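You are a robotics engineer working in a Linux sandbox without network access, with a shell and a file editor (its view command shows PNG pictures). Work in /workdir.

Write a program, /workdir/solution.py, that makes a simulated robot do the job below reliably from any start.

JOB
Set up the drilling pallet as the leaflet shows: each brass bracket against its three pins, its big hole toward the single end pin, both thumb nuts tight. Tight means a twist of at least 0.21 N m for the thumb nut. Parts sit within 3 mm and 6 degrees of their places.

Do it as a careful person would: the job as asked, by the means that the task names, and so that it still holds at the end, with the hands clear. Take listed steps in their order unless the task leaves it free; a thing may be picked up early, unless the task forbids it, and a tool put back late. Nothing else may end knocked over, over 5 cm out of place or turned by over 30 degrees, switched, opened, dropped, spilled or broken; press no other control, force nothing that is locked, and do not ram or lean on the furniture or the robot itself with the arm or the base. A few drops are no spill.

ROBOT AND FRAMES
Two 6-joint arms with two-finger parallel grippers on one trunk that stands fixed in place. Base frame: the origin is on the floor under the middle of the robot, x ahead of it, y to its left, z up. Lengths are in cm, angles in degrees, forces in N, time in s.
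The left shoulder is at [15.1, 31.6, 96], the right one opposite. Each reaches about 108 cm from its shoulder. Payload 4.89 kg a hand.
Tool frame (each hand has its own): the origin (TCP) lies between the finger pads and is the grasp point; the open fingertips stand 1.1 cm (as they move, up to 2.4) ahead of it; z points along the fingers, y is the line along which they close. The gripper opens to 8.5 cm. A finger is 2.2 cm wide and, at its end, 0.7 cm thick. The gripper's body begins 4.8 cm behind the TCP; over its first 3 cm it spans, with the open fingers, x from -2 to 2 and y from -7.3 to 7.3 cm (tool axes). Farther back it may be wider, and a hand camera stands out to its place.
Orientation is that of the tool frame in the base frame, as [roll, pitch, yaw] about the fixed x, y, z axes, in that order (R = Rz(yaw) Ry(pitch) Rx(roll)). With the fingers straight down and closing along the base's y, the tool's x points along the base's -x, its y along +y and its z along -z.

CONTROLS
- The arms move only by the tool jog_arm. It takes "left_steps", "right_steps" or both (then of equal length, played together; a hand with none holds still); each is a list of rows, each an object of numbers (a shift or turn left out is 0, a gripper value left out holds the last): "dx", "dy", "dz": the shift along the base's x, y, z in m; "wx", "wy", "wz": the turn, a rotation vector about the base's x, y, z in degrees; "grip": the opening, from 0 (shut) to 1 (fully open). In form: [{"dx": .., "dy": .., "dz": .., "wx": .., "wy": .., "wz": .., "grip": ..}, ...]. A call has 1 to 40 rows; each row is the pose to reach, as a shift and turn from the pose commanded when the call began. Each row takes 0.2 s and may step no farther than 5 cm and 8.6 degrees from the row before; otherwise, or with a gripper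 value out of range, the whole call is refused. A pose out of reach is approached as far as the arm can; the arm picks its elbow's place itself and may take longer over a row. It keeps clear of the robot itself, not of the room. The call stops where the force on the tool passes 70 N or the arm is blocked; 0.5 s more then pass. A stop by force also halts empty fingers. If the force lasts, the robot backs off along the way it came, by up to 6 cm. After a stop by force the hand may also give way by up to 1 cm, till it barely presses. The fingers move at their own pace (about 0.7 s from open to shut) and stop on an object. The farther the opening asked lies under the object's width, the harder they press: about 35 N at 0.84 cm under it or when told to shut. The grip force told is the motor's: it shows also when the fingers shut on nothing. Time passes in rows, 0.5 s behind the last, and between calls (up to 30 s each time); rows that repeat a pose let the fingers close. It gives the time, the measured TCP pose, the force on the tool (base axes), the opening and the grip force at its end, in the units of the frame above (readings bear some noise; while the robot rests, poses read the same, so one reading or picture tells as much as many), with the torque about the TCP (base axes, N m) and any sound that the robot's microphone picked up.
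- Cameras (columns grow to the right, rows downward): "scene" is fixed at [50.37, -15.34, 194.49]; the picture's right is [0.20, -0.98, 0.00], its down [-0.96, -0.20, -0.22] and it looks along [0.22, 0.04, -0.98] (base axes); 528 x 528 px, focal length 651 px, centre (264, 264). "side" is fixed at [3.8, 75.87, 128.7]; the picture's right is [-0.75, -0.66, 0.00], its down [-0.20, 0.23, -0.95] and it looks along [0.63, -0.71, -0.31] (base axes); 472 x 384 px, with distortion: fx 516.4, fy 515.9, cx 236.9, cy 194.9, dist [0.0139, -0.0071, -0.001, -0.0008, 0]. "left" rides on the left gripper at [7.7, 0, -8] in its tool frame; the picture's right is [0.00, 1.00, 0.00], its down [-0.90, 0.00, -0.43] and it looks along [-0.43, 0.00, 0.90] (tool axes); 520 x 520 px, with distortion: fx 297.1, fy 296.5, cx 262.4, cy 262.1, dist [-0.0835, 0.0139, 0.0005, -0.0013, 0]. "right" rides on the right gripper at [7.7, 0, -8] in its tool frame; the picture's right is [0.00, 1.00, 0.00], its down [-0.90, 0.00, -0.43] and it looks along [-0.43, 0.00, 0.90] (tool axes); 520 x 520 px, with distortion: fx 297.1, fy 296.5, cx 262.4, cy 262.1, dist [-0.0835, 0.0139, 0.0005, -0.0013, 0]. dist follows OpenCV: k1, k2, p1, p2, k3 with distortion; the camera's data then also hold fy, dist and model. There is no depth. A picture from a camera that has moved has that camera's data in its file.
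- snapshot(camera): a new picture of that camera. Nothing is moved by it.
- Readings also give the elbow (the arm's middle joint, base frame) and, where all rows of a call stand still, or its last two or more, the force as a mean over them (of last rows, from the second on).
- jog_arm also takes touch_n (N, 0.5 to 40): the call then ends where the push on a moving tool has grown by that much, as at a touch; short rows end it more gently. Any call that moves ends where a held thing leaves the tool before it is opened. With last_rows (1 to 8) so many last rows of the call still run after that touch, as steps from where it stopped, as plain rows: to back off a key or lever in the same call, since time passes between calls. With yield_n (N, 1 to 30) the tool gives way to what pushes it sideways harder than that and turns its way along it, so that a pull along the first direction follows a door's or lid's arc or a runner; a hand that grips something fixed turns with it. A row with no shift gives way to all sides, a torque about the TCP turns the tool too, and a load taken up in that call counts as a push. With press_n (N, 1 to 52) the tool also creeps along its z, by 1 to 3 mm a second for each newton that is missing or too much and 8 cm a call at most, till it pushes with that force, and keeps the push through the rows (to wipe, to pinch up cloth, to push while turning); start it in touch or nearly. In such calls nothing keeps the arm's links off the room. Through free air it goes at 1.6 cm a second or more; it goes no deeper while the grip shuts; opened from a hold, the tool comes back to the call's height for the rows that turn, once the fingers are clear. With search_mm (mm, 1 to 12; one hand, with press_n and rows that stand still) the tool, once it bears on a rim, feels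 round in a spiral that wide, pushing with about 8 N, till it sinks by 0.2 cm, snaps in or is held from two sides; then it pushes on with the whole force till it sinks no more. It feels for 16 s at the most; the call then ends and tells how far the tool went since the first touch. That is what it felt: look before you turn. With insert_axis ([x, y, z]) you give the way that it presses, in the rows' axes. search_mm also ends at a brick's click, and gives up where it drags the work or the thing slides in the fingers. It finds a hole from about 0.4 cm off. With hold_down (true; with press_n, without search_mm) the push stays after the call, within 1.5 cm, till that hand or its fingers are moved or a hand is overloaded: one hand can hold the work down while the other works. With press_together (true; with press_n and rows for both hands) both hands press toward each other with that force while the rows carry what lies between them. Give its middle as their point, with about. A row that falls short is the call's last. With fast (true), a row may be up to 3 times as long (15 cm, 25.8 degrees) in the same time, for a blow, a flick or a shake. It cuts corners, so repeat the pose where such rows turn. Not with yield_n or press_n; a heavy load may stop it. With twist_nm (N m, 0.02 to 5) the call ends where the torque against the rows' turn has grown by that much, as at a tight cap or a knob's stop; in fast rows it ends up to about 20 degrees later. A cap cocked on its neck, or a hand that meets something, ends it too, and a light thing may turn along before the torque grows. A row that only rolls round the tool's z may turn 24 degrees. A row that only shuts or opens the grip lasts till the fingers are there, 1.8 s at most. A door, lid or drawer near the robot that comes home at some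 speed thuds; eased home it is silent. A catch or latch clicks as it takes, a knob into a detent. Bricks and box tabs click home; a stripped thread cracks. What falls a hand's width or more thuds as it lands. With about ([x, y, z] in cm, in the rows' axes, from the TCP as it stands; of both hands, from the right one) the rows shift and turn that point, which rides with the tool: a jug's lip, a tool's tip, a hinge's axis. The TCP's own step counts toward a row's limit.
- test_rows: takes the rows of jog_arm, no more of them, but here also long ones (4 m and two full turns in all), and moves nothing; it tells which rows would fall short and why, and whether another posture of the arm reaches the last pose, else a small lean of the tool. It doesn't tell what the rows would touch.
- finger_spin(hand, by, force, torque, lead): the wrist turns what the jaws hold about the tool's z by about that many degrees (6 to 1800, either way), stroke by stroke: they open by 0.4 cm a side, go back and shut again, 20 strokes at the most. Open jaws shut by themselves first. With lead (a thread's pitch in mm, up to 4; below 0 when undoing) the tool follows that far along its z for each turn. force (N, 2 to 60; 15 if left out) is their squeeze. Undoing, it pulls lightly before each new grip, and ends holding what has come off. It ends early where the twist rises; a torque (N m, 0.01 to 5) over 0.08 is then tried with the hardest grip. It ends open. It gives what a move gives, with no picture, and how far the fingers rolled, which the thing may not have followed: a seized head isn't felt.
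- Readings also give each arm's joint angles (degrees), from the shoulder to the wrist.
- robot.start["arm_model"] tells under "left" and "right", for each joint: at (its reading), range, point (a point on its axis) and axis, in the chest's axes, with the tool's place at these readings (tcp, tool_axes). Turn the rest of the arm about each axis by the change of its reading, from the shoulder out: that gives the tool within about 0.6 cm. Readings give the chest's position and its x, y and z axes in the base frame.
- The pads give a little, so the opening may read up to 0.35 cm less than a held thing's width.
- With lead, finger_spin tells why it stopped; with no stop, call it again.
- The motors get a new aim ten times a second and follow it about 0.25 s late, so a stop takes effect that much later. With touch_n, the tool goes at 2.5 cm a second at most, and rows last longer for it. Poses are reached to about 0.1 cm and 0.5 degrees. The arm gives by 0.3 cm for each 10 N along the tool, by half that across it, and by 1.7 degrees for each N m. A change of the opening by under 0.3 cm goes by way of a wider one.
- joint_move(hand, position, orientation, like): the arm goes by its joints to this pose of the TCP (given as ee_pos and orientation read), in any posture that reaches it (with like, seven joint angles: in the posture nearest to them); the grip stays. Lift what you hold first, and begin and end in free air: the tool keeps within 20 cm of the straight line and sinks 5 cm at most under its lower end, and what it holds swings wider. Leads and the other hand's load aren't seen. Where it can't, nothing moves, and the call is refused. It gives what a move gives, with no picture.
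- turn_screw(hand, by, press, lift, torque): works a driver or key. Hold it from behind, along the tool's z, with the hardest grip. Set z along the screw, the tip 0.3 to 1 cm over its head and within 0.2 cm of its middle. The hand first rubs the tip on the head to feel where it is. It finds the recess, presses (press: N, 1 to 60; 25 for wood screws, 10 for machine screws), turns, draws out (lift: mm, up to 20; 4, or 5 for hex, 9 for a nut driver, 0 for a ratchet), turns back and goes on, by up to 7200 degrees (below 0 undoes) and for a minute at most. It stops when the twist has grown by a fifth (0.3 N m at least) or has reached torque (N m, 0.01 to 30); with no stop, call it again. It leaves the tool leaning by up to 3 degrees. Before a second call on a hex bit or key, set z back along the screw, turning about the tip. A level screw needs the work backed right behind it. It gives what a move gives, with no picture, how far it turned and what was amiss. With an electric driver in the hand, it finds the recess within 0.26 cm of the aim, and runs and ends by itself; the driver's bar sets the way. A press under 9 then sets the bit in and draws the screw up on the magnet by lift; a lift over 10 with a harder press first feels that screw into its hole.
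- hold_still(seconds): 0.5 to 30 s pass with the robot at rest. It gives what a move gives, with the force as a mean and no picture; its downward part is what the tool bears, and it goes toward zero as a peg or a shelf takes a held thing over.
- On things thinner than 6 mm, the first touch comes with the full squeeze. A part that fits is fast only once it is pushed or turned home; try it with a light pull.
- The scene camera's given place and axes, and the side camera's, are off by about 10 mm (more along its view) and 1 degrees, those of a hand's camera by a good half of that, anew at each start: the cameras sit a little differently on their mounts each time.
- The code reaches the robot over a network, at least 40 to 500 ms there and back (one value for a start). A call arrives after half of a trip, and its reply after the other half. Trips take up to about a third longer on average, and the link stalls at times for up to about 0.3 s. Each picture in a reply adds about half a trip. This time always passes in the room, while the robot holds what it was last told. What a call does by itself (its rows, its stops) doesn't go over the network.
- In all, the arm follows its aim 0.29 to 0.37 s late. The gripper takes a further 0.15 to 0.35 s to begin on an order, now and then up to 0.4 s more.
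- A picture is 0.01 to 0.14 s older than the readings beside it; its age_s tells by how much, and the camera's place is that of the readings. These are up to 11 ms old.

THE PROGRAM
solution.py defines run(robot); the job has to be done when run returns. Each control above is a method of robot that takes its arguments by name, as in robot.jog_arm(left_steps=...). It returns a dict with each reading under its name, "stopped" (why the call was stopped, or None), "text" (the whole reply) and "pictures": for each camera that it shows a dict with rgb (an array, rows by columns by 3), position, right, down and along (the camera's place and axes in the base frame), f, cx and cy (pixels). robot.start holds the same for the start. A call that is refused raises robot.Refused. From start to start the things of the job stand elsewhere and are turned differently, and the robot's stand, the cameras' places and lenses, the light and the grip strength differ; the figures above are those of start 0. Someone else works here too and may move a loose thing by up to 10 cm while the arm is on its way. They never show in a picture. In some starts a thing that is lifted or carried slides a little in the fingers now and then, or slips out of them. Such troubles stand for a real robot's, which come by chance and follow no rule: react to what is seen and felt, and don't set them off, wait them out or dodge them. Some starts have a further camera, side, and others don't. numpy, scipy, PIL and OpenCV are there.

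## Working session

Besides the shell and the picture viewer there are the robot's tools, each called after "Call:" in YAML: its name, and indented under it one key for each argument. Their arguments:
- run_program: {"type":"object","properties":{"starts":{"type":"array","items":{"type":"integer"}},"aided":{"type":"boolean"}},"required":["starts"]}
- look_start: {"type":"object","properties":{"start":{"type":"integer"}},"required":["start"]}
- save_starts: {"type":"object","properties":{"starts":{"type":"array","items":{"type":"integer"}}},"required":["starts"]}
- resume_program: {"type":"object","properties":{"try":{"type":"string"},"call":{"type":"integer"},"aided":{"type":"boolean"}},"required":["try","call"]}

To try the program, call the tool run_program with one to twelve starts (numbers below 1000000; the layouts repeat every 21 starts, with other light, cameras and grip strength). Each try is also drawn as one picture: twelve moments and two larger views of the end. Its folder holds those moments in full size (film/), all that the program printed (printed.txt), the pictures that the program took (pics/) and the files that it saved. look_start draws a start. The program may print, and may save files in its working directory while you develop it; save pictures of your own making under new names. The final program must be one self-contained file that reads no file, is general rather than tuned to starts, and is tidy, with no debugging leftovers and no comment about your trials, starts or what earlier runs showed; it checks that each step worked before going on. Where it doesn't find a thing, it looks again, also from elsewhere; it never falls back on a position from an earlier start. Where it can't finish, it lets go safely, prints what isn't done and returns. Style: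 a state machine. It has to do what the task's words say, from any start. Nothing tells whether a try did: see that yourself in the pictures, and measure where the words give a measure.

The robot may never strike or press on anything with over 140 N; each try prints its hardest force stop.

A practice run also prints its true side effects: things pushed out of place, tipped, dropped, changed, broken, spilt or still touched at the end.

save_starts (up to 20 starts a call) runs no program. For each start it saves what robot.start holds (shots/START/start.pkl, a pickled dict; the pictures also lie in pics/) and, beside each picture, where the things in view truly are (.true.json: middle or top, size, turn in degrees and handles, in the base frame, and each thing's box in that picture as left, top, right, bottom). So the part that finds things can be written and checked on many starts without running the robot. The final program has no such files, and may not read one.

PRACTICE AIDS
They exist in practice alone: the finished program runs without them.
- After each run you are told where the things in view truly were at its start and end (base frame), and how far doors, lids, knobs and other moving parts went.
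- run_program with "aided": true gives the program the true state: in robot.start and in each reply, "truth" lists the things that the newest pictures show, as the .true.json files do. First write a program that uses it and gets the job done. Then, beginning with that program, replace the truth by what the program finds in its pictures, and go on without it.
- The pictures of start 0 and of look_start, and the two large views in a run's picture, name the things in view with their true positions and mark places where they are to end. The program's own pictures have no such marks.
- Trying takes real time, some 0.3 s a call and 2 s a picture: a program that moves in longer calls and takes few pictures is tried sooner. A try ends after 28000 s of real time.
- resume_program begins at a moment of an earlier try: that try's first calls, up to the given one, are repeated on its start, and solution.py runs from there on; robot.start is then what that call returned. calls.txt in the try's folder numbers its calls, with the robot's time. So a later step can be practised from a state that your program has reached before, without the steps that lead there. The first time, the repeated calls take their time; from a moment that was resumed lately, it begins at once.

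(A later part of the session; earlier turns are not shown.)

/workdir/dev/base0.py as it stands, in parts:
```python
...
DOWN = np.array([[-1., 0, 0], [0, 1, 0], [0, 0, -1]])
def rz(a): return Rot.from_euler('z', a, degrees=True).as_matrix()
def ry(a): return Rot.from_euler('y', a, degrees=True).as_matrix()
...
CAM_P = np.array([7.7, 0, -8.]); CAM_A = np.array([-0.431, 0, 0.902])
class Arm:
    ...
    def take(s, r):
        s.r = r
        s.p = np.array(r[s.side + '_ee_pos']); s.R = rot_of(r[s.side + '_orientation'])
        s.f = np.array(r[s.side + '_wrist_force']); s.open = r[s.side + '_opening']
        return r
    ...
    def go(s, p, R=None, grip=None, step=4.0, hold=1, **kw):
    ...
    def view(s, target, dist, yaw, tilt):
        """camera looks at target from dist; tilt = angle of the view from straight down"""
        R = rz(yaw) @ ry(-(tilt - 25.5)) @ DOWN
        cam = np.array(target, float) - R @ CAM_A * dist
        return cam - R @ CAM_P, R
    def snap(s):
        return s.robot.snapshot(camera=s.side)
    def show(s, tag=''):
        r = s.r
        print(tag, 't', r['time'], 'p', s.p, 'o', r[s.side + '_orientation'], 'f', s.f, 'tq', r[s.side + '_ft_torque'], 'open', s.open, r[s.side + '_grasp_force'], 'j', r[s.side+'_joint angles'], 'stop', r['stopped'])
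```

```bash
cd /workdir; ls runs/004_start0 runs/004_start0/*; head -50 runs/004_start0/printed.txt; cat runs/004_start0/calls.txt | head; python3 -c "
import cv2,glob,numpy as np
fs=sorted(glob.glob('runs/004_start0/pics/*right.png'));print(fs)
ims=[cv2.imread(f)[::-1,::-1] for f in fs]
while len(ims)%4: ims.append(ims[0]*0)
cv2.imwrite('v/a.png',np.vstack([np.hstack(ims[i:i+4]) for i in range(0,len(ims),4)]))
"
```

```text
runs/004_start0/calls.txt
runs/004_start0/film.png
runs/004_start0/printed.txt
runs/004_start0/solution.py

runs/004_start0:
calls.txt
film
film.png
pics
printed.txt
solution.py

runs/004_start0/film:
00_0s.png
01_0s.png
02_7s.png
03_7s.png
04_14s.png
05_14s.png
06_20s.png
07_20s.png
08_26s.png
09_26s.png
10_28s.png
11_28s.png

runs/004_start0/pics:
000_left.json
000_left.png
000_right.json
000_right.png
000_scene.json
000_scene.png
000_side.json
000_side.png
002_right.json
002_right.png
004_right.json
004_right.png
007_right.json
007_right.png
009_right.json
009_right.png
011_right.json
011_right.png
014_right.json
014_right.png
016_right.json
016_right.png
018_right.json
018_right.png
021_right.json
021_right.png
023_right.json
023_right.png
025_right.json
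025_right.png
028_right.json
028_right.png
030_right.json
030_right.png
time: 2.4
left_ee_pos: [42.39, 55.95, 111.56]
left_orientation: [-180.0, 0.0, -180.0]
left_wrist_force: [0.5, -0.6, -0.4]
left_ft_torque: [0.01, 0.01, 0.01]
left_opening: 8.51
left_grasp_force: 0.1
left_joint angles: [-41.1, -17.3, 0.0, 108.5, 91.3, 90.0, -41.1]
left_elbow: [-2.88, 33.04, 136.66]
right_ee_pos: [79.91, -14.97, 104.87]
right_orientation: [-179.8, 0.0, -180.0]
right_wrist_force: [-0.4, -0.7, 0.7]
right_ft_torque: [0.01, 0.0, 0.06]
right_opening: 8.52
right_grasp_force: 0.0
right_joint angles: [10.3, 41.9, 0.0, 45.9, 87.8, 90.2, 10.4]
right_elbow: [33.96, -36.09, 127.63]
right joints allow a turn about the tool's z of: [160.0, -180.0]
chest position: [0.0, -0.0, 96.01]
chest axes: [[1.0, 0.0001, 0.0], [-0.0001, 1.0, 0.0001], [0.0, -0.0001, 1.0]]
dict_keys(['stopped', 'text', 'time', 'left_ee_pos', 'left_orientation', 'left_wrist_force', 'left_ft_torque', 'left_opening', 'left_grasp_force', 'left_joint angles', 'left_elbow', 'right_ee_pos', 'right_orientation', 'right_wrist_force', 'right_ft_torque', 'right_opening', 'right_grasp_force', 'right_joint angles', 'right_elbow', "right joints allow a turn about the tool's z of", 'chest position', 'chest axes', 'truth', 'pictures']) dict_keys([])
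taken
dict_keys(['stopped', 'text', 'taken', 'truth', 'pictures']) dict_keys(['right'])
 t 4.6 p [ 96.24 -12.91 101.74] o [-179.9, 34.5, -179.9] f [ 1.1 -0.7  0.1] tq [-0.02, -0.01, -0.01] open 8.52 0.1 j [11.4, 52.5, 0.0, 45.9, 132.3, 96.5, 9.4] stop None
 t 7.3 p [101.68  -6.91 102.29] o [179.9, 37.1, 179.9] f [0.2 0.1 0.6] tq [-0.03, -0.01, 0.02] open 8.52 0.1 j [14.7, 74.3, 0.0, 3.6, 114.1, 98.7, 11.9] stop None
 t 9.6 p [102.16  -7.65 102.27] o [179.8, 37.6, 179.8] f [ 0.7 -0.5  0. ] tq [0.01, 0.02, 0.01] open 8.52 0.1 j [14.1, 74.4, 0.0, 3.7, 114.9, 98.5, 11.4] stop None
 t 12.1 p [107.77 -25.99 102.81] o [180.0, 39.3, -179.9] f [ 0.5 -0.7  1.1] tq [0.01, -0.01, 0.0] open 8.52 0.1 j [1.7, 71.9, 0.0, 9.2, 120.5, 91.0, 1.2] stop None
 t 14.1 p [106.64 -16.85  99.88] o [179.8, 39.8, -180.0] f [ 0.1 -0.4  0.6] tq [0.01, -0.01, -0.03] open 8.52 0.2 j [7.7, 76.1, 0.0, 5.3, 121.0, 94.7, 5.9] stop None
 t 15.8 p [104.75 -12.93  94.82] o [179.9, 39.4, -179.9] f [-0.7  0.7 -0.2] tq [0.0, -0.01, -0.02] open 8.52 0.0 j [10.4, 71.7, 0.0, 21.4, 132.0, 96.4, 8.0] stop None
 t 17.8 p [104.89 -26.    94.72] o [180.0, 39.4, -179.9] f [ 0.2  0.7 -1.3] tq [0.0, -0.05, -0.05] open 8.52 0.2 j [1.8, 63.1, 0.0, 38.9, 141.4, 91.0, 1.3] stop None
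 t 19.5 p [103.33 -21.97  88.22] o [-179.6, 34.8, 179.9] f [ 0.  -0.4  0.7] tq [0.04, 0.0, 0.01] open 8.52 0.1 j [4.7, 66.4, 0.0, 39.3, 140.4, 93.1, 3.9] stop None
 t 21.8 p [103.27  -6.59  88.19] o [179.7, 34.4, 180.0] f [-0.4 -0.5 -0.2] tq [0.01, 0.0, -0.01] open 8.52 0.1 j [14.4, 83.6, 0.0, 3.5, 120.8, 97.8, 11.9] stop None
 t 24.1 p [ 88.01 -12.93  98.01] o [-179.9, 0.3, -179.9] f [-0.3 -0.5  0.8] tq [0.03, 0.0, -0.02] open 8.52 0.0 j [10.7, 60.5, 0.0, 21.8, 82.6, 90.1, 10.5] stop None
 t 25.7 p [89.28 -9.63 95.19] o [-179.9, 0.3, -179.8] f [ 0.3 -0.1  0.2] tq [0.01, -0.02, -0.03] open 8.52 0.2 j [12.7, 71.6, 0.0, 3.6, 75.6, 90.2, 12.5] stop None
 t 27.8 p [ 91.95 -21.02  90.04] o [-180.0, -0.1, 179.7] f [0.5 0.6 0. ] tq [-0.03, -0.01, 0.01] open 8.52 0.1 j [5.0, 64.3, 0.0, 25.9, 90.1, 89.9, 5.3] stop None
1 2.4 s jog_arm
2 2.5 s snapshot
3 4.6 s jog_arm
4 4.8 s snapshot
5 7.3 s jog_arm
6 7.5 s snapshot
7 9.6 s jog_arm
8 9.8 s snapshot
9 12.1 s jog_arm
10 12.3 s snapshot
['runs/004_start0/pics/000_right.png', 'runs/004_start0/pics/002_right.png', 'runs/004_start0/pics/004_right.png', 'runs/004_start0/pics/007_right.png', 'runs/004_start0/pics/009_right.png', 'runs/004_start0/pics/011_right.png', 'runs/004_start0/pics/014_right.png', 'runs/004_start0/pics/016_right.png', 'runs/004_start0/pics/018_right.png', 'runs/004_start0/pics/021_right.png', 'runs/004_start0/pics/023_right.png', 'runs/004_start0/pics/025_right.png', 'runs/004_start0/pics/028_right.png', 'runs/004_start0/pics/030_right.png']
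```

View /workdir/v/a.png

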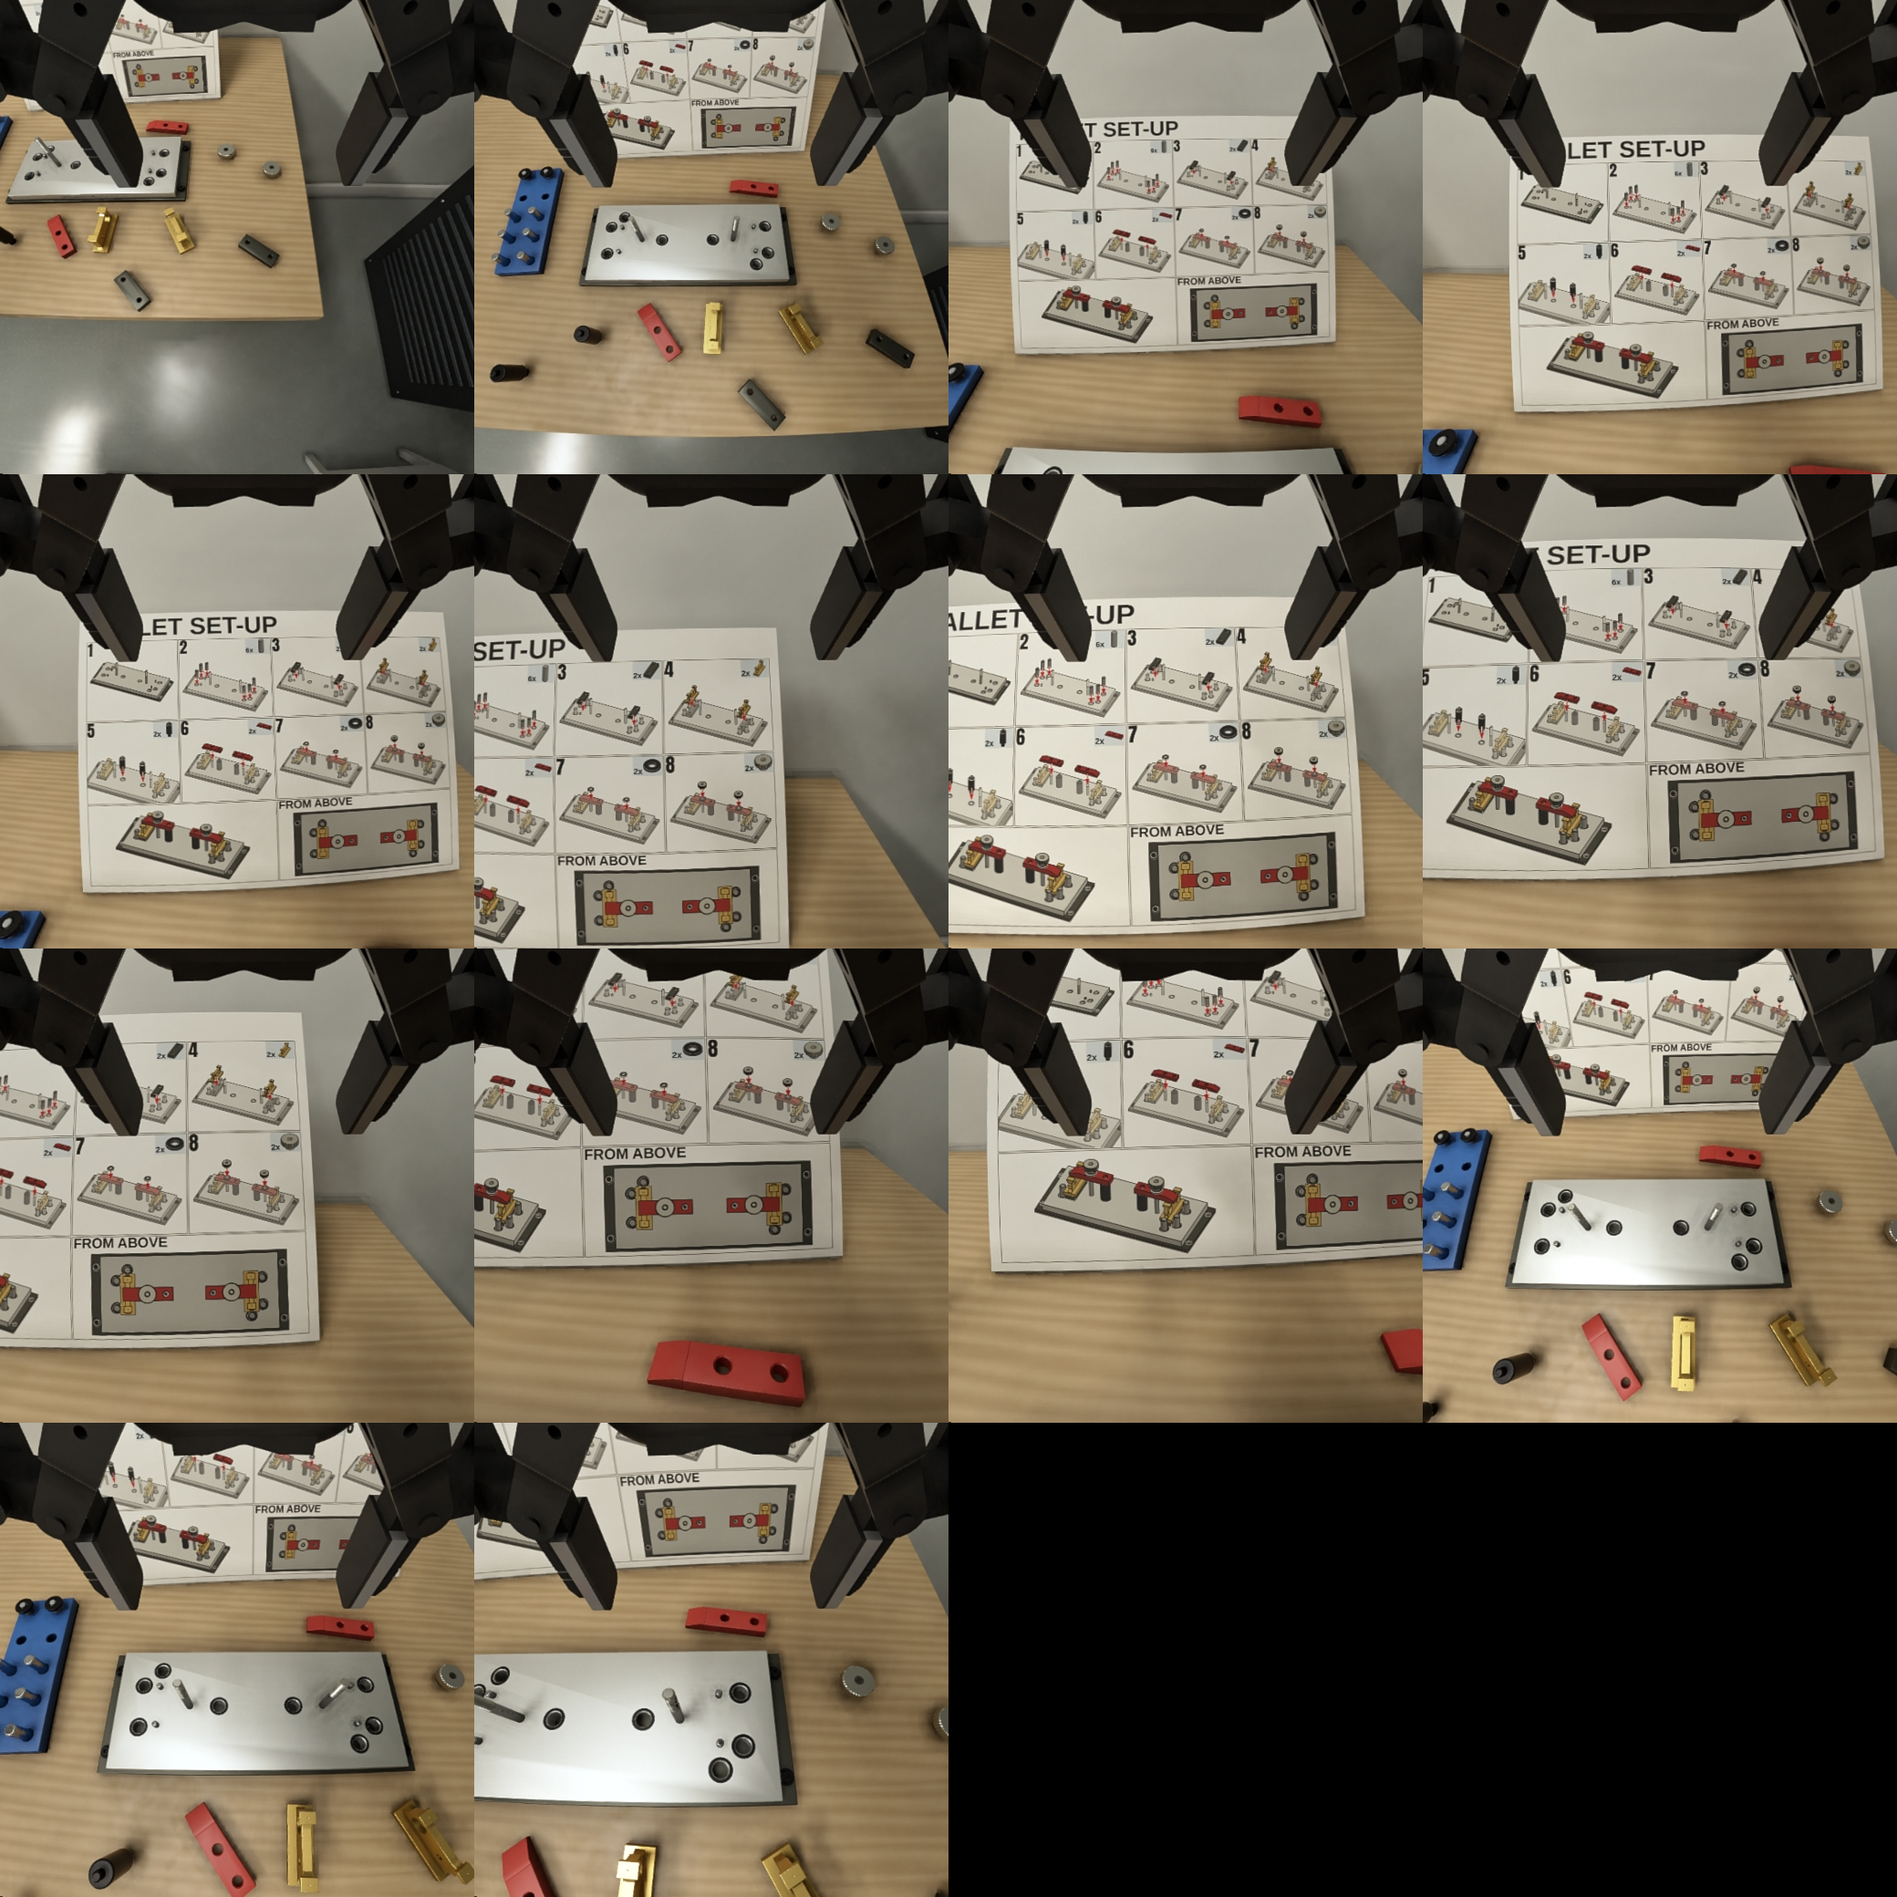

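```bash
cd /workdir; python3 -c "
import cv2,glob,numpy as np
def L(n): return cv2.imread(f'runs/004_start0/pics/{n:03d}_right.png')[::-1,::-1]
def Z(im,x,y,w,h,k): return cv2.resize(im[y:y+h,x:x+w],None,fx=k,fy=k,interpolation=cv2.INTER_CUBIC)
a=Z(L(21),130,220,260,120,5);b=Z(L(23),70,220,260,120,5)
cv2.imwrite('v/a.png',np.vstack([a,b]))
"
```

```text
(no output)
```

View /workdir/v/a.png

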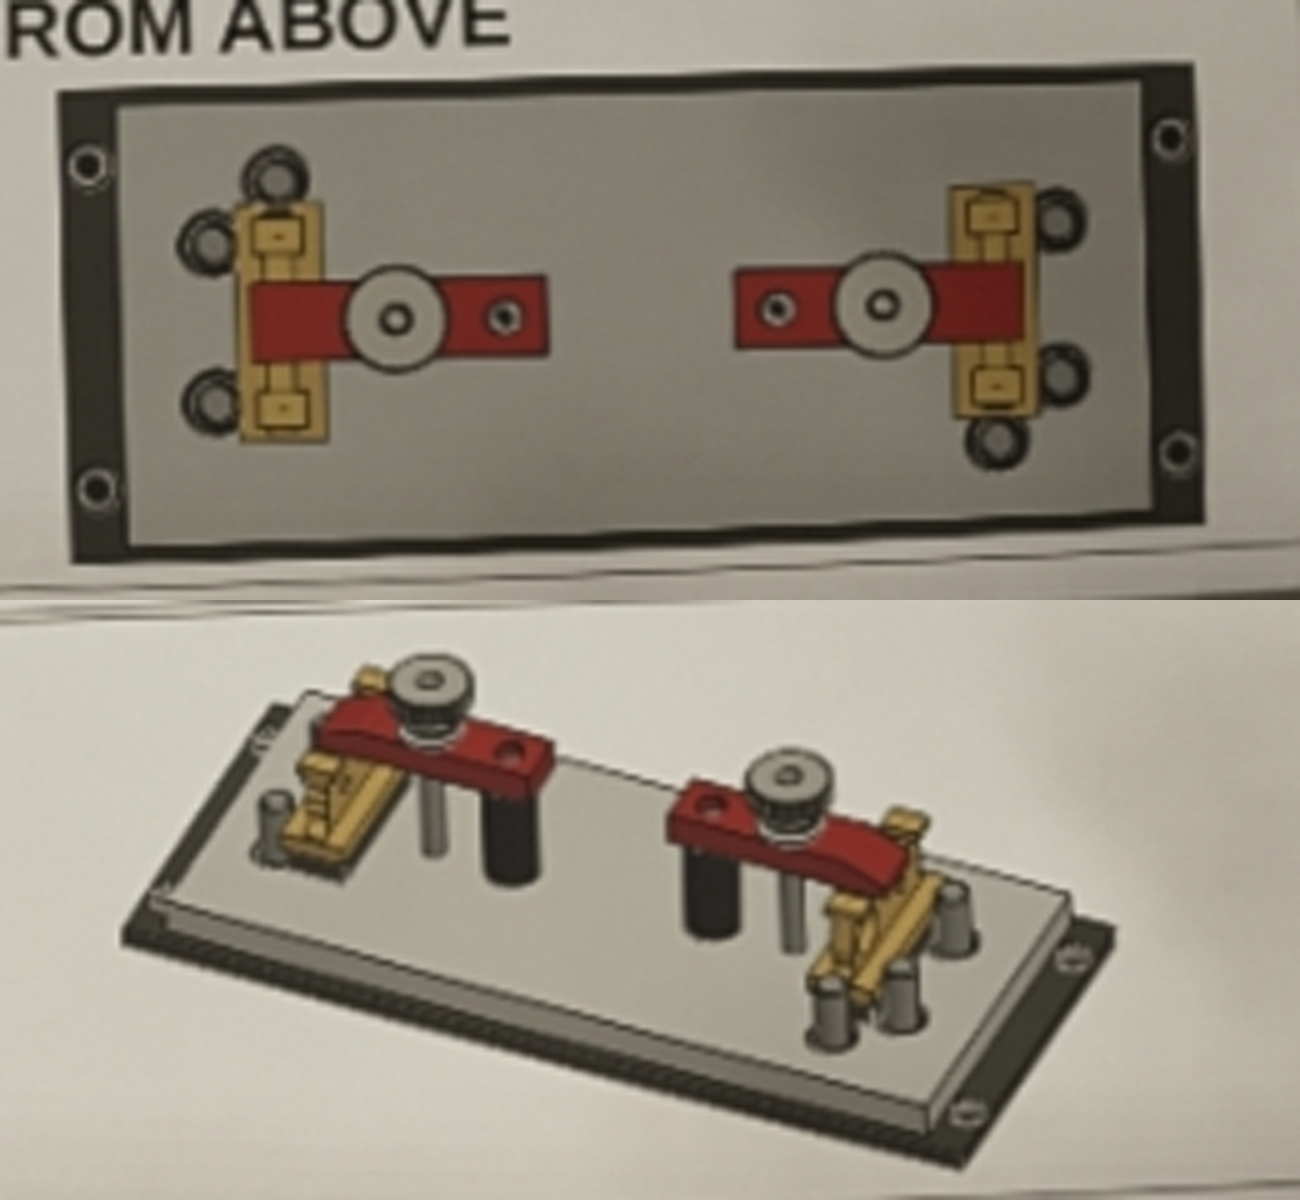

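```bash
cd /workdir; cat > dev/util.py <<'EOF'
import pickle, json, glob, os, cv2, numpy as np
np.set_printoptions(suppress=True, linewidth=200, precision=3)
def start(s): return pickle.load(open(f'/workdir/shots/{s}/start.pkl','rb'))
def truth(s):
    seen={}
    for f in glob.glob(f'/workdir/shots/{s}/pics/*.true.json'):
        for t in json.load(open(f))['things']: seen[(t['name'],tuple(t['centre']))]=t
    return list(seen.values())
def loadpic(f):
    j=json.load(open(f[:-4]+'.json'))
    for k in ('position','right','down','along','dist'):
        if k in j: j[k]=np.array(j[k],float)
    j['rgb']=cv2.imread(f)[:,:,::-1].copy(); return j
def proj(c,P):
    q=(np.asarray(P,float)-c['position'])@np.array([c['right'],c['down'],c['along']]).T
    x,y=q[...,0]/q[...,2],q[...,1]/q[...,2]
    k1,k2,p1,p2,k3=c.get('dist',np.zeros(5)); r=x*x+y*y; g=1+r*(k1+r*(k2+r*k3))
    return np.stack([c['f']*(x*g+2*p1*x*y+p2*(r+2*x*x))+c['cx'],c.get('fy',c['f'])*(y*g+p1*(r+2*y*y)+2*p2*x*y)+c['cy']],-1)
def sheet(ims,n,path,rgb=True):
    h=max(i.shape[0] for i in ims);w=max(i.shape[1] for i in ims)
    ims=[np.pad(i if i.ndim==3 else np.dstack([i]*3),((0,h-i.shape[0]),(0,w-i.shape[1]),(0,0))) for i in ims]
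    while len(ims)%n: ims.append(ims[0]*0)
    o=np.vstack([np.hstack(ims[i:i+n]) for i in range(0,len(ims),n)])
    cv2.imwrite(path,o[:,:,::-1] if rgb else o)
def lastrun(k=-1): return sorted(glob.glob('/workdir/runs/*'),key=lambda d:int(os.path.basename(d).split('_')[0]))[k]
EOF
python3 - <<'EOF'
import sys; sys.path.insert(0,'/workdir/dev')
from util import *
ims=[]
xs=np.arange(118,55,-.2);ys=np.arange(35,-62,-.2)
X,Y=np.meshgrid(xs,ys,indexing='ij')
for s in range(21):
    c=start(s)['pictures']['scene']
    uv=proj(c,np.stack([X,Y,X*0+75.5],-1)).astype(np.float32)
    im=cv2.remap(c['rgb'],uv[...,0],uv[...,1],cv2.INTER_LINEAR)
    for y0,col in((42,(0,255,0)),(-42,(255,0,255))):
        cv2.circle(im,(int((35-y0)*5),int((118-6)*5)),int(92*5),col,1)
    cv2.putText(im,str(s),(5,20),0,0.7,(255,255,0),2)
    ims.append(im)
sheet(ims,4,'/workdir/v/a.png')
EOF
```

```text
(no output)
```

View /workdir/v/a.png

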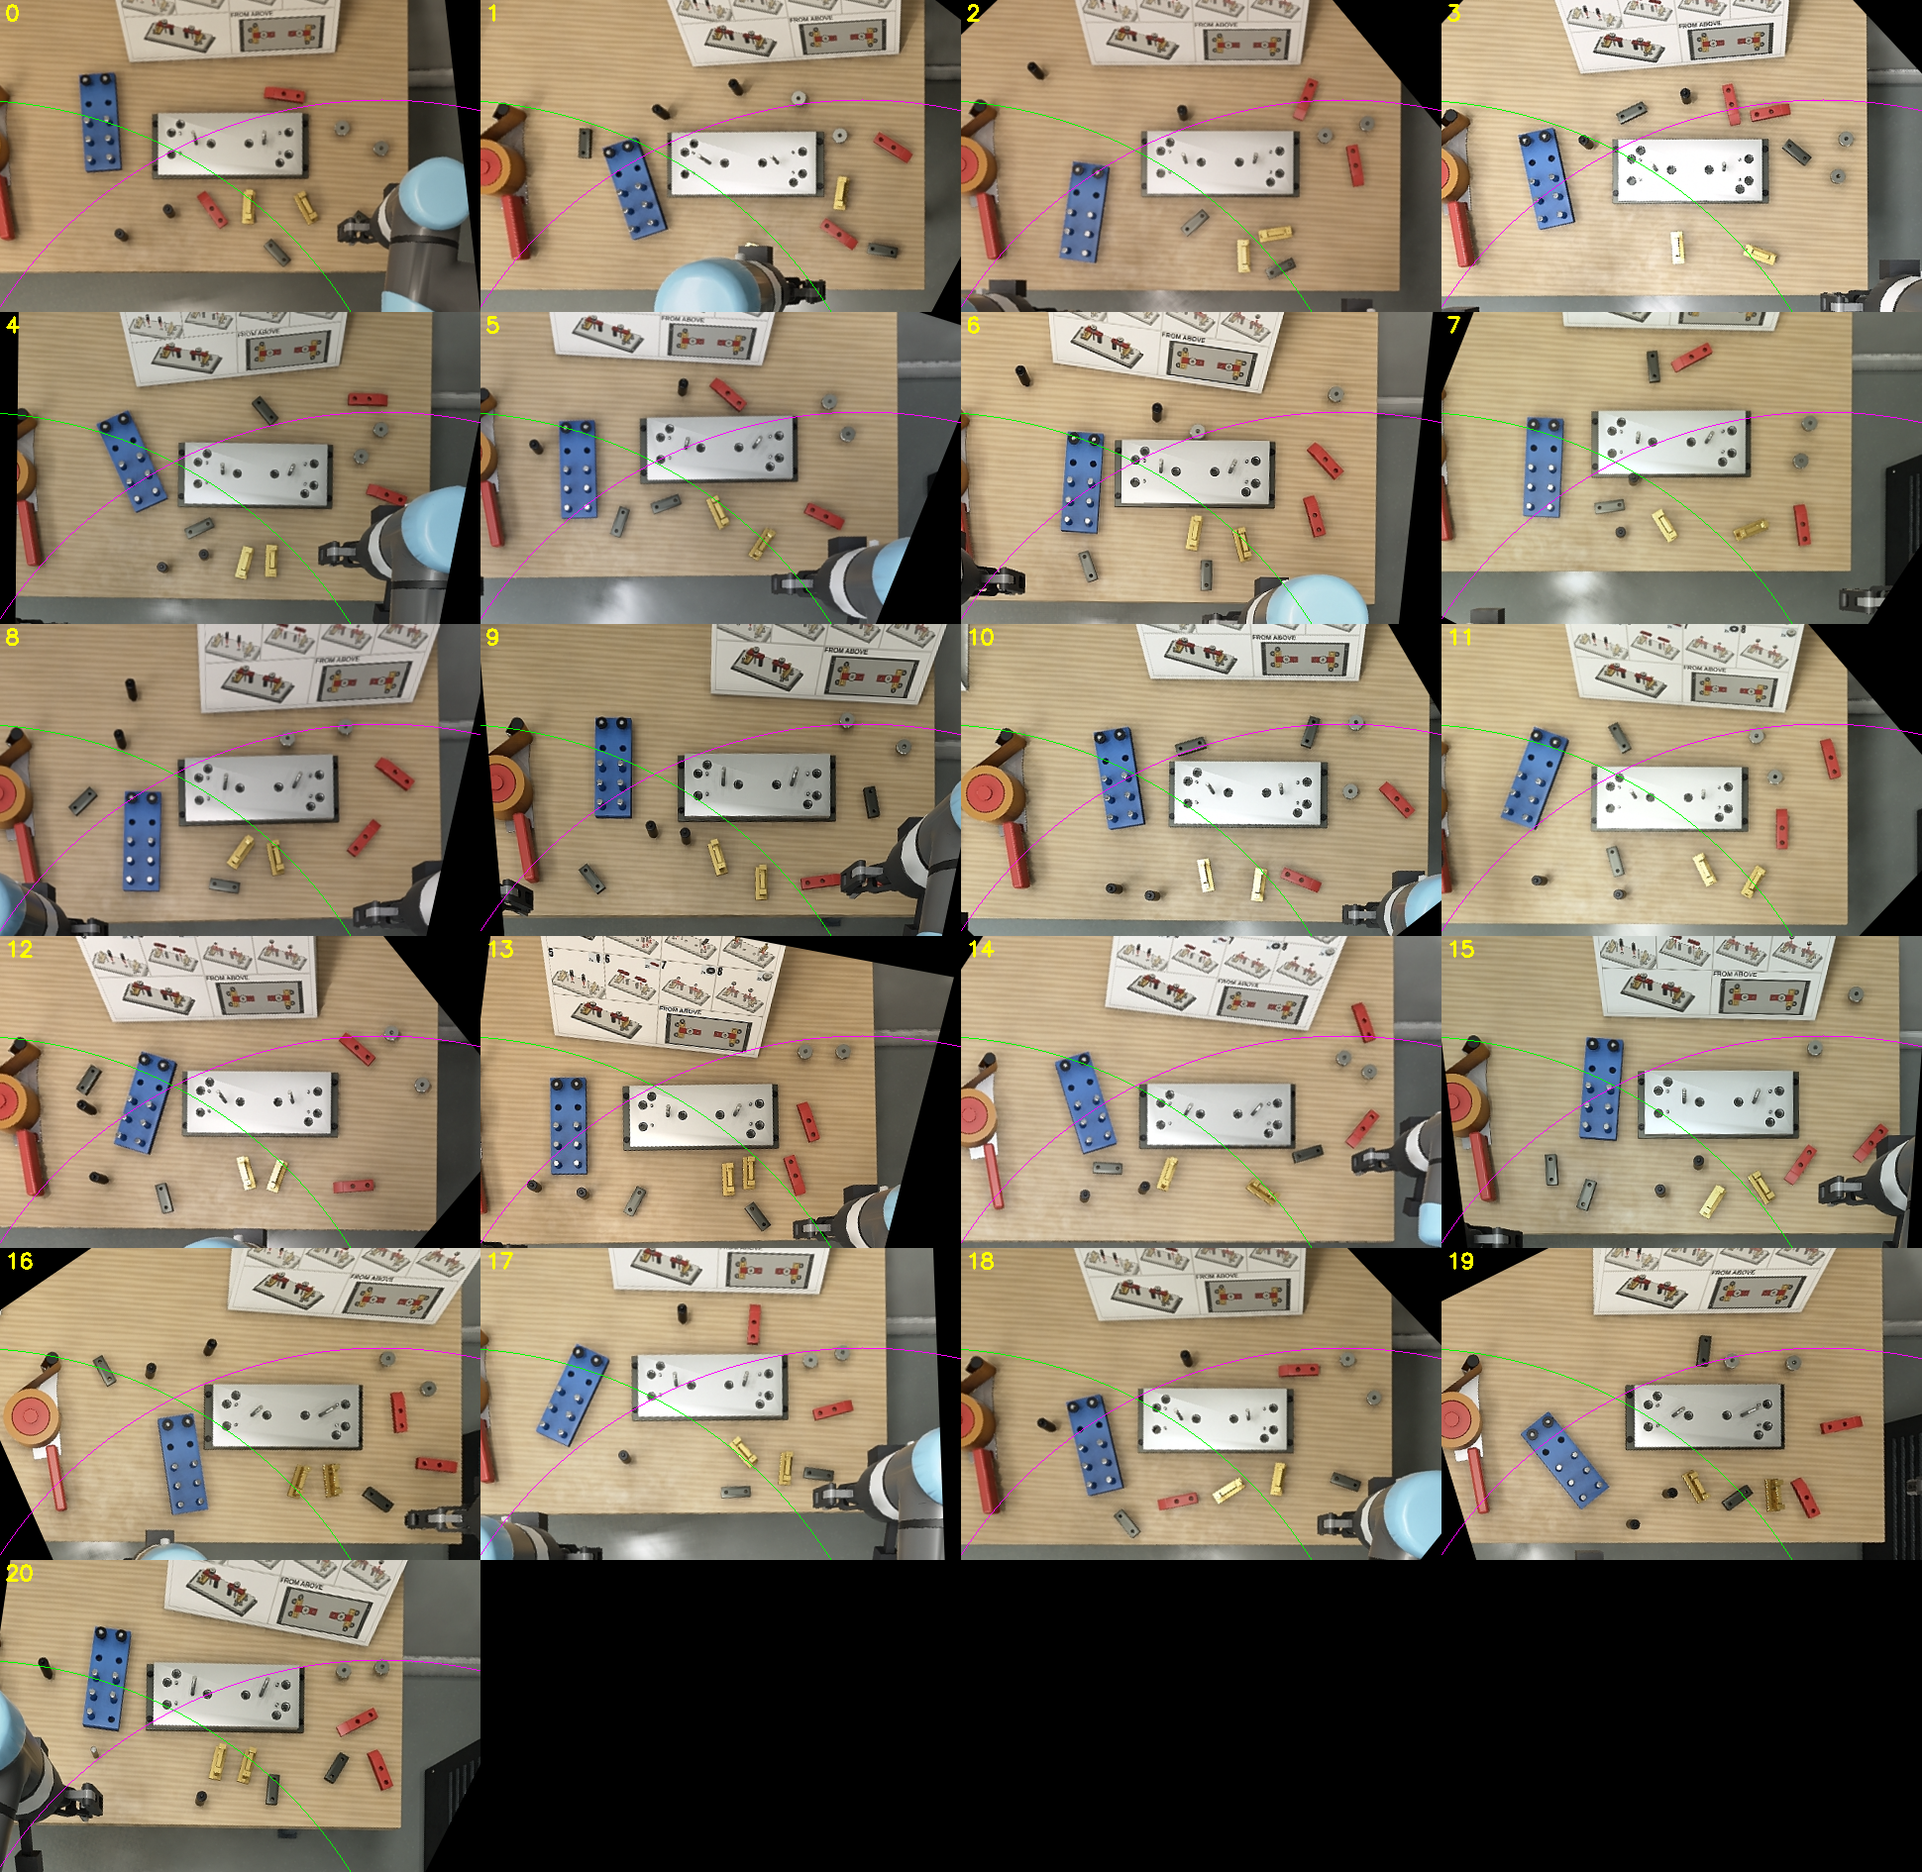

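```bash
cd /workdir; python3 - <<'EOF'
import sys; sys.path.insert(0,'/workdir/dev')
from util import *
for t in truth(15): print(t['name'],t['centre'],t['yaw'])
EOF
cat > dev/e2.py <<'EOF'
def run(robot):
    log = []
    a = Arm(robot, 'right'); b = Arm(robot, 'left')
    b.go([45, 55, 112])
    def shot(a, p, R, tag):
        if np.linalg.norm(Rot.from_matrix(R @ a.R.T).as_rotvec(degrees=True)) > 100:
            a.go([a.p[0], a.p[1], max(a.p[2], 92)], DOWN)
        a.go(p, R, hold=3); a.show(tag)
        r = a.snap(); log.append((tag, a.side, a.r, r['pictures'][a.side]))
    C = [84.3, -21, 76.5]
    for yaw, tilt, d in ((0, 25, 24), (0, 45, 24), (60, 25, 22), (120, 25, 24), (170, 20, 24), (-60, 30, 22), (-120, 20, 26), (0, 15, 30)):
        shot(a, *a.view(C, d, yaw, tilt), 'pallet')
    for y in (-12, -30):
        for yaw, tilt in ((0, 25), (70, 45), (-70, 45)):
            shot(a, *a.view([84.3, y, 78], 18, yaw, tilt), 'pallet')
    def around(a, tag, c, views):
        a.go([a.p[0], a.p[1], 94])
        for yaw, tilt, h in views:
            R = rz(yaw) @ ry(-(tilt - 25.5)) @ DOWN
            cam = np.array(c, float) + rz(yaw) @ np.array([-np.tan(np.radians(tilt - 8)) * h, 0, h])
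            shot(a, cam - R @ CAM_P, R, tag)
    around(a, 'bracket', [68.1, -30.1, 76], [(-57, 60, 9), (-57, 25, 14), (0, 55, 10), (33, 60, 9), (80, 55, 10), (123, 55, 10)])
    T = {t['name'] + str(i): t for i, t in enumerate(robot.start['truth'])}
    def near(name, y): return min((t['centre'] for t in T.values() if t['name'] == name), key=lambda c: abs(c[1] - y))
    around(a, 'strap', near('strap clamp', -37), [(0, 25, 14), (55, 60, 10), (-35, 55, 11)])
    around(a, 'nut', [95.3, -40.5, 75], [(0, 30, 13), (0, 62, 9), (40, 55, 10)])
    around(a, 'post', near('heel post', -9), [(0, 25, 15), (0, 62, 9), (60, 60, 9)])
    around(a, 'block', near('rest block', 5), [(20, 25, 13), (60, 60, 11), (0, 55, 10)])
    a.go([a.p[0], a.p[1], 100], DOWN); a.go([55, -50, 105])
    b.take(a.r); b.go([70, 10, 100])
    for yaw, tilt, d in ((-30, 45, 30), (-70, 45, 28), (10, 40, 30)):
        shot(b, *b.view([80, -10, 76], d, yaw, tilt), 'pallet')
    around(b, 'rack', [81, 2, 77], [(0, 25, 14), (-60, 55, 10), (0, 62, 9)])
    around(b, 'washer', [95.5, 2, 77], [(-20, 40, 13), (-20, 62, 10), (-70, 62, 8)])
    pickle.dump(log, open('log.pkl', 'wb'))
EOF
cat dev/base0.py dev/e2.py > solution.py
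```

```text
locating pin [79.5, 4.2, 76.3] -94.0
locating pin [83.3, 3.9, 76.3] -94.0
locating pin [87.1, 3.6, 76.3] -94.0
heel post [72.4, -17.5, 77.1] -152.0
rest block [71.6, 11.5, 74.6] -87.0
brass bracket [65.2, -20.3, 75.8] -123.0
strap clamp [76.8, -51.8, 74.6] -41.0
thick washer [95.6, 3.0, 76.8] -94.0
locating pin [79.2, 0.2, 76.3] -94.0
locating pin [83.0, -0.1, 76.3] -94.0
locating pin [86.8, -0.4, 76.3] -94.0
heel post [66.9, -10.1, 77.1] 0.0
rest block [66.6, 4.6, 74.6] -109.0
brass bracket [68.1, -30.1, 75.8] -57.0
strap clamp [72.5, -37.8, 74.6] -35.0
thick washer [95.3, -1.0, 76.8] -94.0
```

Call:
run_program:
  starts: [15]
  aided: true

```text
start 15: the program ran to its end; ended at 172 s after 98 calls; force stops 0; side effects: none; picture: runs/005_start15/film.png
truly, at the start (base frame, cm): locating pin middle [79.5, 4.2, 76.3], turned -94.0 degrees; locating pin middle [83.3, 3.9, 76.3], turned -94.0 degrees; locating pin middle [87.1, 3.6, 76.3], turned -94.0 degrees; heel post middle [72.4, -17.5, 77.1], turned -152.0 degrees; rest block middle [71.6, 11.5, 74.6], turned -87.0 degrees; brass bracket middle [65.2, -20.3, 75.8], turned -123.0 degrees; strap clamp middle [76.8, -51.8, 74.6], turned -41.0 degrees; thick washer middle [95.6, 3.0, 76.8], turned -94.0 degrees; locating pin middle [79.2, 0.2, 76.3], turned -94.0 degrees; locating pin middle [83.0, -0.1, 76.3], turned -94.0 degrees; locating pin middle [86.8, -0.4, 76.3], turned -94.0 degrees; heel post middle [66.9, -10.1, 77.1], turned 0.0 degrees; rest block middle [66.6, 4.6, 74.6], turned -109.0 degrees; brass bracket middle [68.1, -30.1, 75.8], turned -57.0 degrees; strap clamp middle [72.5, -37.8, 74.6], turned -35.0 degrees; thick washer middle [95.3, -1.0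, 76.8], turned -94.0 degrees
truly, at the end (base frame, cm): locating pin middle [79.5, 4.2, 76.3], turned -94.0 degrees; locating pin middle [83.3, 3.9, 76.3], turned -94.0 degrees; locating pin middle [87.1, 3.6, 76.3], turned -94.0 degrees; heel post middle [72.4, -17.5, 77.1], turned -152.0 degrees; rest block middle [71.6, 11.5, 74.6], turned -87.0 degrees; brass bracket middle [65.2, -20.3, 75.8], turned -123.0 degrees; strap clamp middle [76.8, -51.8, 74.6], turned -41.0 degrees; thick washer middle [95.6, 3.0, 76.8], turned -94.0 degrees; locating pin middle [79.2, 0.2, 76.3], turned -94.0 degrees; locating pin middle [83.0, -0.1, 76.3], turned -94.0 degrees; locating pin middle [86.8, -0.4, 76.3], turned -94.0 degrees; heel post middle [66.9, -10.1, 77.1], turned 0.0 degrees; rest block middle [66.6, 4.6, 74.6], turned -109.0 degrees; brass bracket middle [68.1, -30.1, 75.8], turned -57.0 degrees; strap clamp middle [72.5, -37.8, 74.6], turned -35.0 degrees; thick washer middle [95.3, -1.0, 76.8], turned -94.0 degrees
.3  0.4 -0.6] tq [0.01, -0.04, -0.01] open 8.5 0.0 j [15.6, 39.5, 0.0, 82.0, 121.0, 89.8, 15.3] stop None
post t 117.3 p [ 65.41 -10.03  84.32] o [-179.8, 36.5, -179.9] f [-0.4  0.   1.2] tq [0.01, 0.02, 0.0] open 8.5 0.0 j [21.4, 34.5, 0.0, 112.6, 181.7, 102.6, 17.4] stop None
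post t 120.6 p [ 66.53 -10.6   83.85] o [-179.9, 34.6, -120.2] f [ 0.  -0.1  0.1] tq [-0.03, -0.03, 0.0] open 8.5 0.0 j [6.4, 33.0, 0.0, 111.0, 166.4, 62.9, -47.9] stop None
block t 125.3 p [69.92  5.95 79.48] o [-180.0, -0.5, -159.9] f [ 0.8  0.4 -0.4] tq [0.02, 0.0, -0.01] open 8.5 0.0 j [27.2, 53.2, 0.0, 63.7, 116.3, 90.0, 7.1] stop None
block t 128.4 p [65.05  1.79 83.5 ] o [-179.8, 34.7, -119.9] f [-0.2  0.   0.3] tq [-0.02, -0.02, 0.0] open 8.5 0.0 j [18.8, 38.2, 0.0, 103.2, 168.9, 68.1, -35.8] stop None
block t 131.7 p [66.55  4.56 81.42] o [179.8, 29.5, -179.8] f [-0.2 -0.1 -0.1] tq [0.02, 0.01, 0.05] open 8.5 0.1 j [32.2, 44.3, 0.0, 91.7, 161.7, 105.0, 28.6] stop None
pallet t 144.3 p [70.26 -4.41 92.14] o [-180.0, 19.5, 150.1] f [-0.2 -0.4  0. ] tq [-0.01, 0.04, -0.03] open 8.51 0.0 j [25.7, 37.4, 0.0, 80.2, 137.0, 88.6, -4.0] stop None
pallet t 147.2 p [76.69 -0.7  90.9 ] o [179.9, 19.5, 110.1] f [ 0.1  0.1 -0.4] tq [0.0, -0.01, 0.0] open 8.51 0.1 j [17.3, 43.6, 0.0, 69.1, 124.9, 74.7, -50.9] stop None
pallet t 151.1 p [ 70.3  -11.84  93.09] o [-180.0, 14.6, -170.3] f [-0.7  0.   0. ] tq [0.04, 0.0, 0.0] open 8.51 0.0 j [33.6, 47.3, 0.0, 57.7, 115.7, 100.0, 42.4] stop None
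rack t 155.2 p [84.35  2.15 83.03] o [-179.8, -0.5, -179.7] f [-0.1  0.  -0.6] tq [0.0, -0.05, 0.01] open 8.51 0.0 j [18.1, 64.7, 0.0, 35.3, 99.7, 89.7, 18.4] stop None
rack t 158.7 p [80.86  2.01 83.74] o [179.9, 29.5, 120.0] f [-0.9  0.7  0.6] tq [-0.02, 0.01, 0.03] open 8.51 0.1 j [13.0, 49.5, 0.0, 75.4, 146.1, 69.0, -43.0] stop None
rack t 161.9 p [79.64  1.94 84.15] o [-180.0, 36.4, 179.9] f [ 0.6 -0.5  0. ] tq [-0.01, 0.0, -0.02] open 8.51 0.0 j [23.2, 49.4, 0.0, 81.3, 164.9, 103.4, 19.0] stop None
washer t 165.9 p [95.66  1.67 84.67] o [179.6, 15.9, 160.9] f [ 0.1 -0.1  0.2] tq [-0.01, 0.01, 0.03] open 8.51 0.2 j [16.3, 81.6, 0.0, 4.1, 101.6, 89.6, -2.7] stop None
washer t 168.2 p [92.81  2.95 85.17] o [-179.6, 36.4, 160.2] f [0.2 0.3 0.8] tq [0.03, 0.01, -0.01] open 8.51 0.2 j [15.3, 60.5, 0.0, 57.2, 154.0, 86.9, -3.6] stop None
washer t 171.3 p [95.53  2.05 83.19] o [179.8, 36.4, 110.0] f [0.8 0.6 0. ] tq [0.01, -0.02, -0.03] open 8.51 0.1 j [8.7, 71.5, 0.0, 33.6, 124.7, 58.7, -55.7] stop None
```

```bash
cd /workdir; ls runs/*15; python3 - <<'EOF'
import sys; sys.path.insert(0,'/workdir/dev')
from util import *
log=pickle.load(open(lastrun()+'/log.pkl','rb'))
ims=[]
for i,(tag,side,r,p) in enumerate(log):
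    im=p['rgb'][::-1,::-1].copy(); cv2.putText(im,f'{i} {tag}',(5,20),0,0.7,(255,255,0),2); ims.append(im)
sheet([cv2.resize(i,(300,300),interpolation=cv2.INTER_AREA) for i in ims],7,'v/a.png')
EOF
```

```text
calls.txt
film
film.png
log.pkl
pics
printed.txt
solution.py
```

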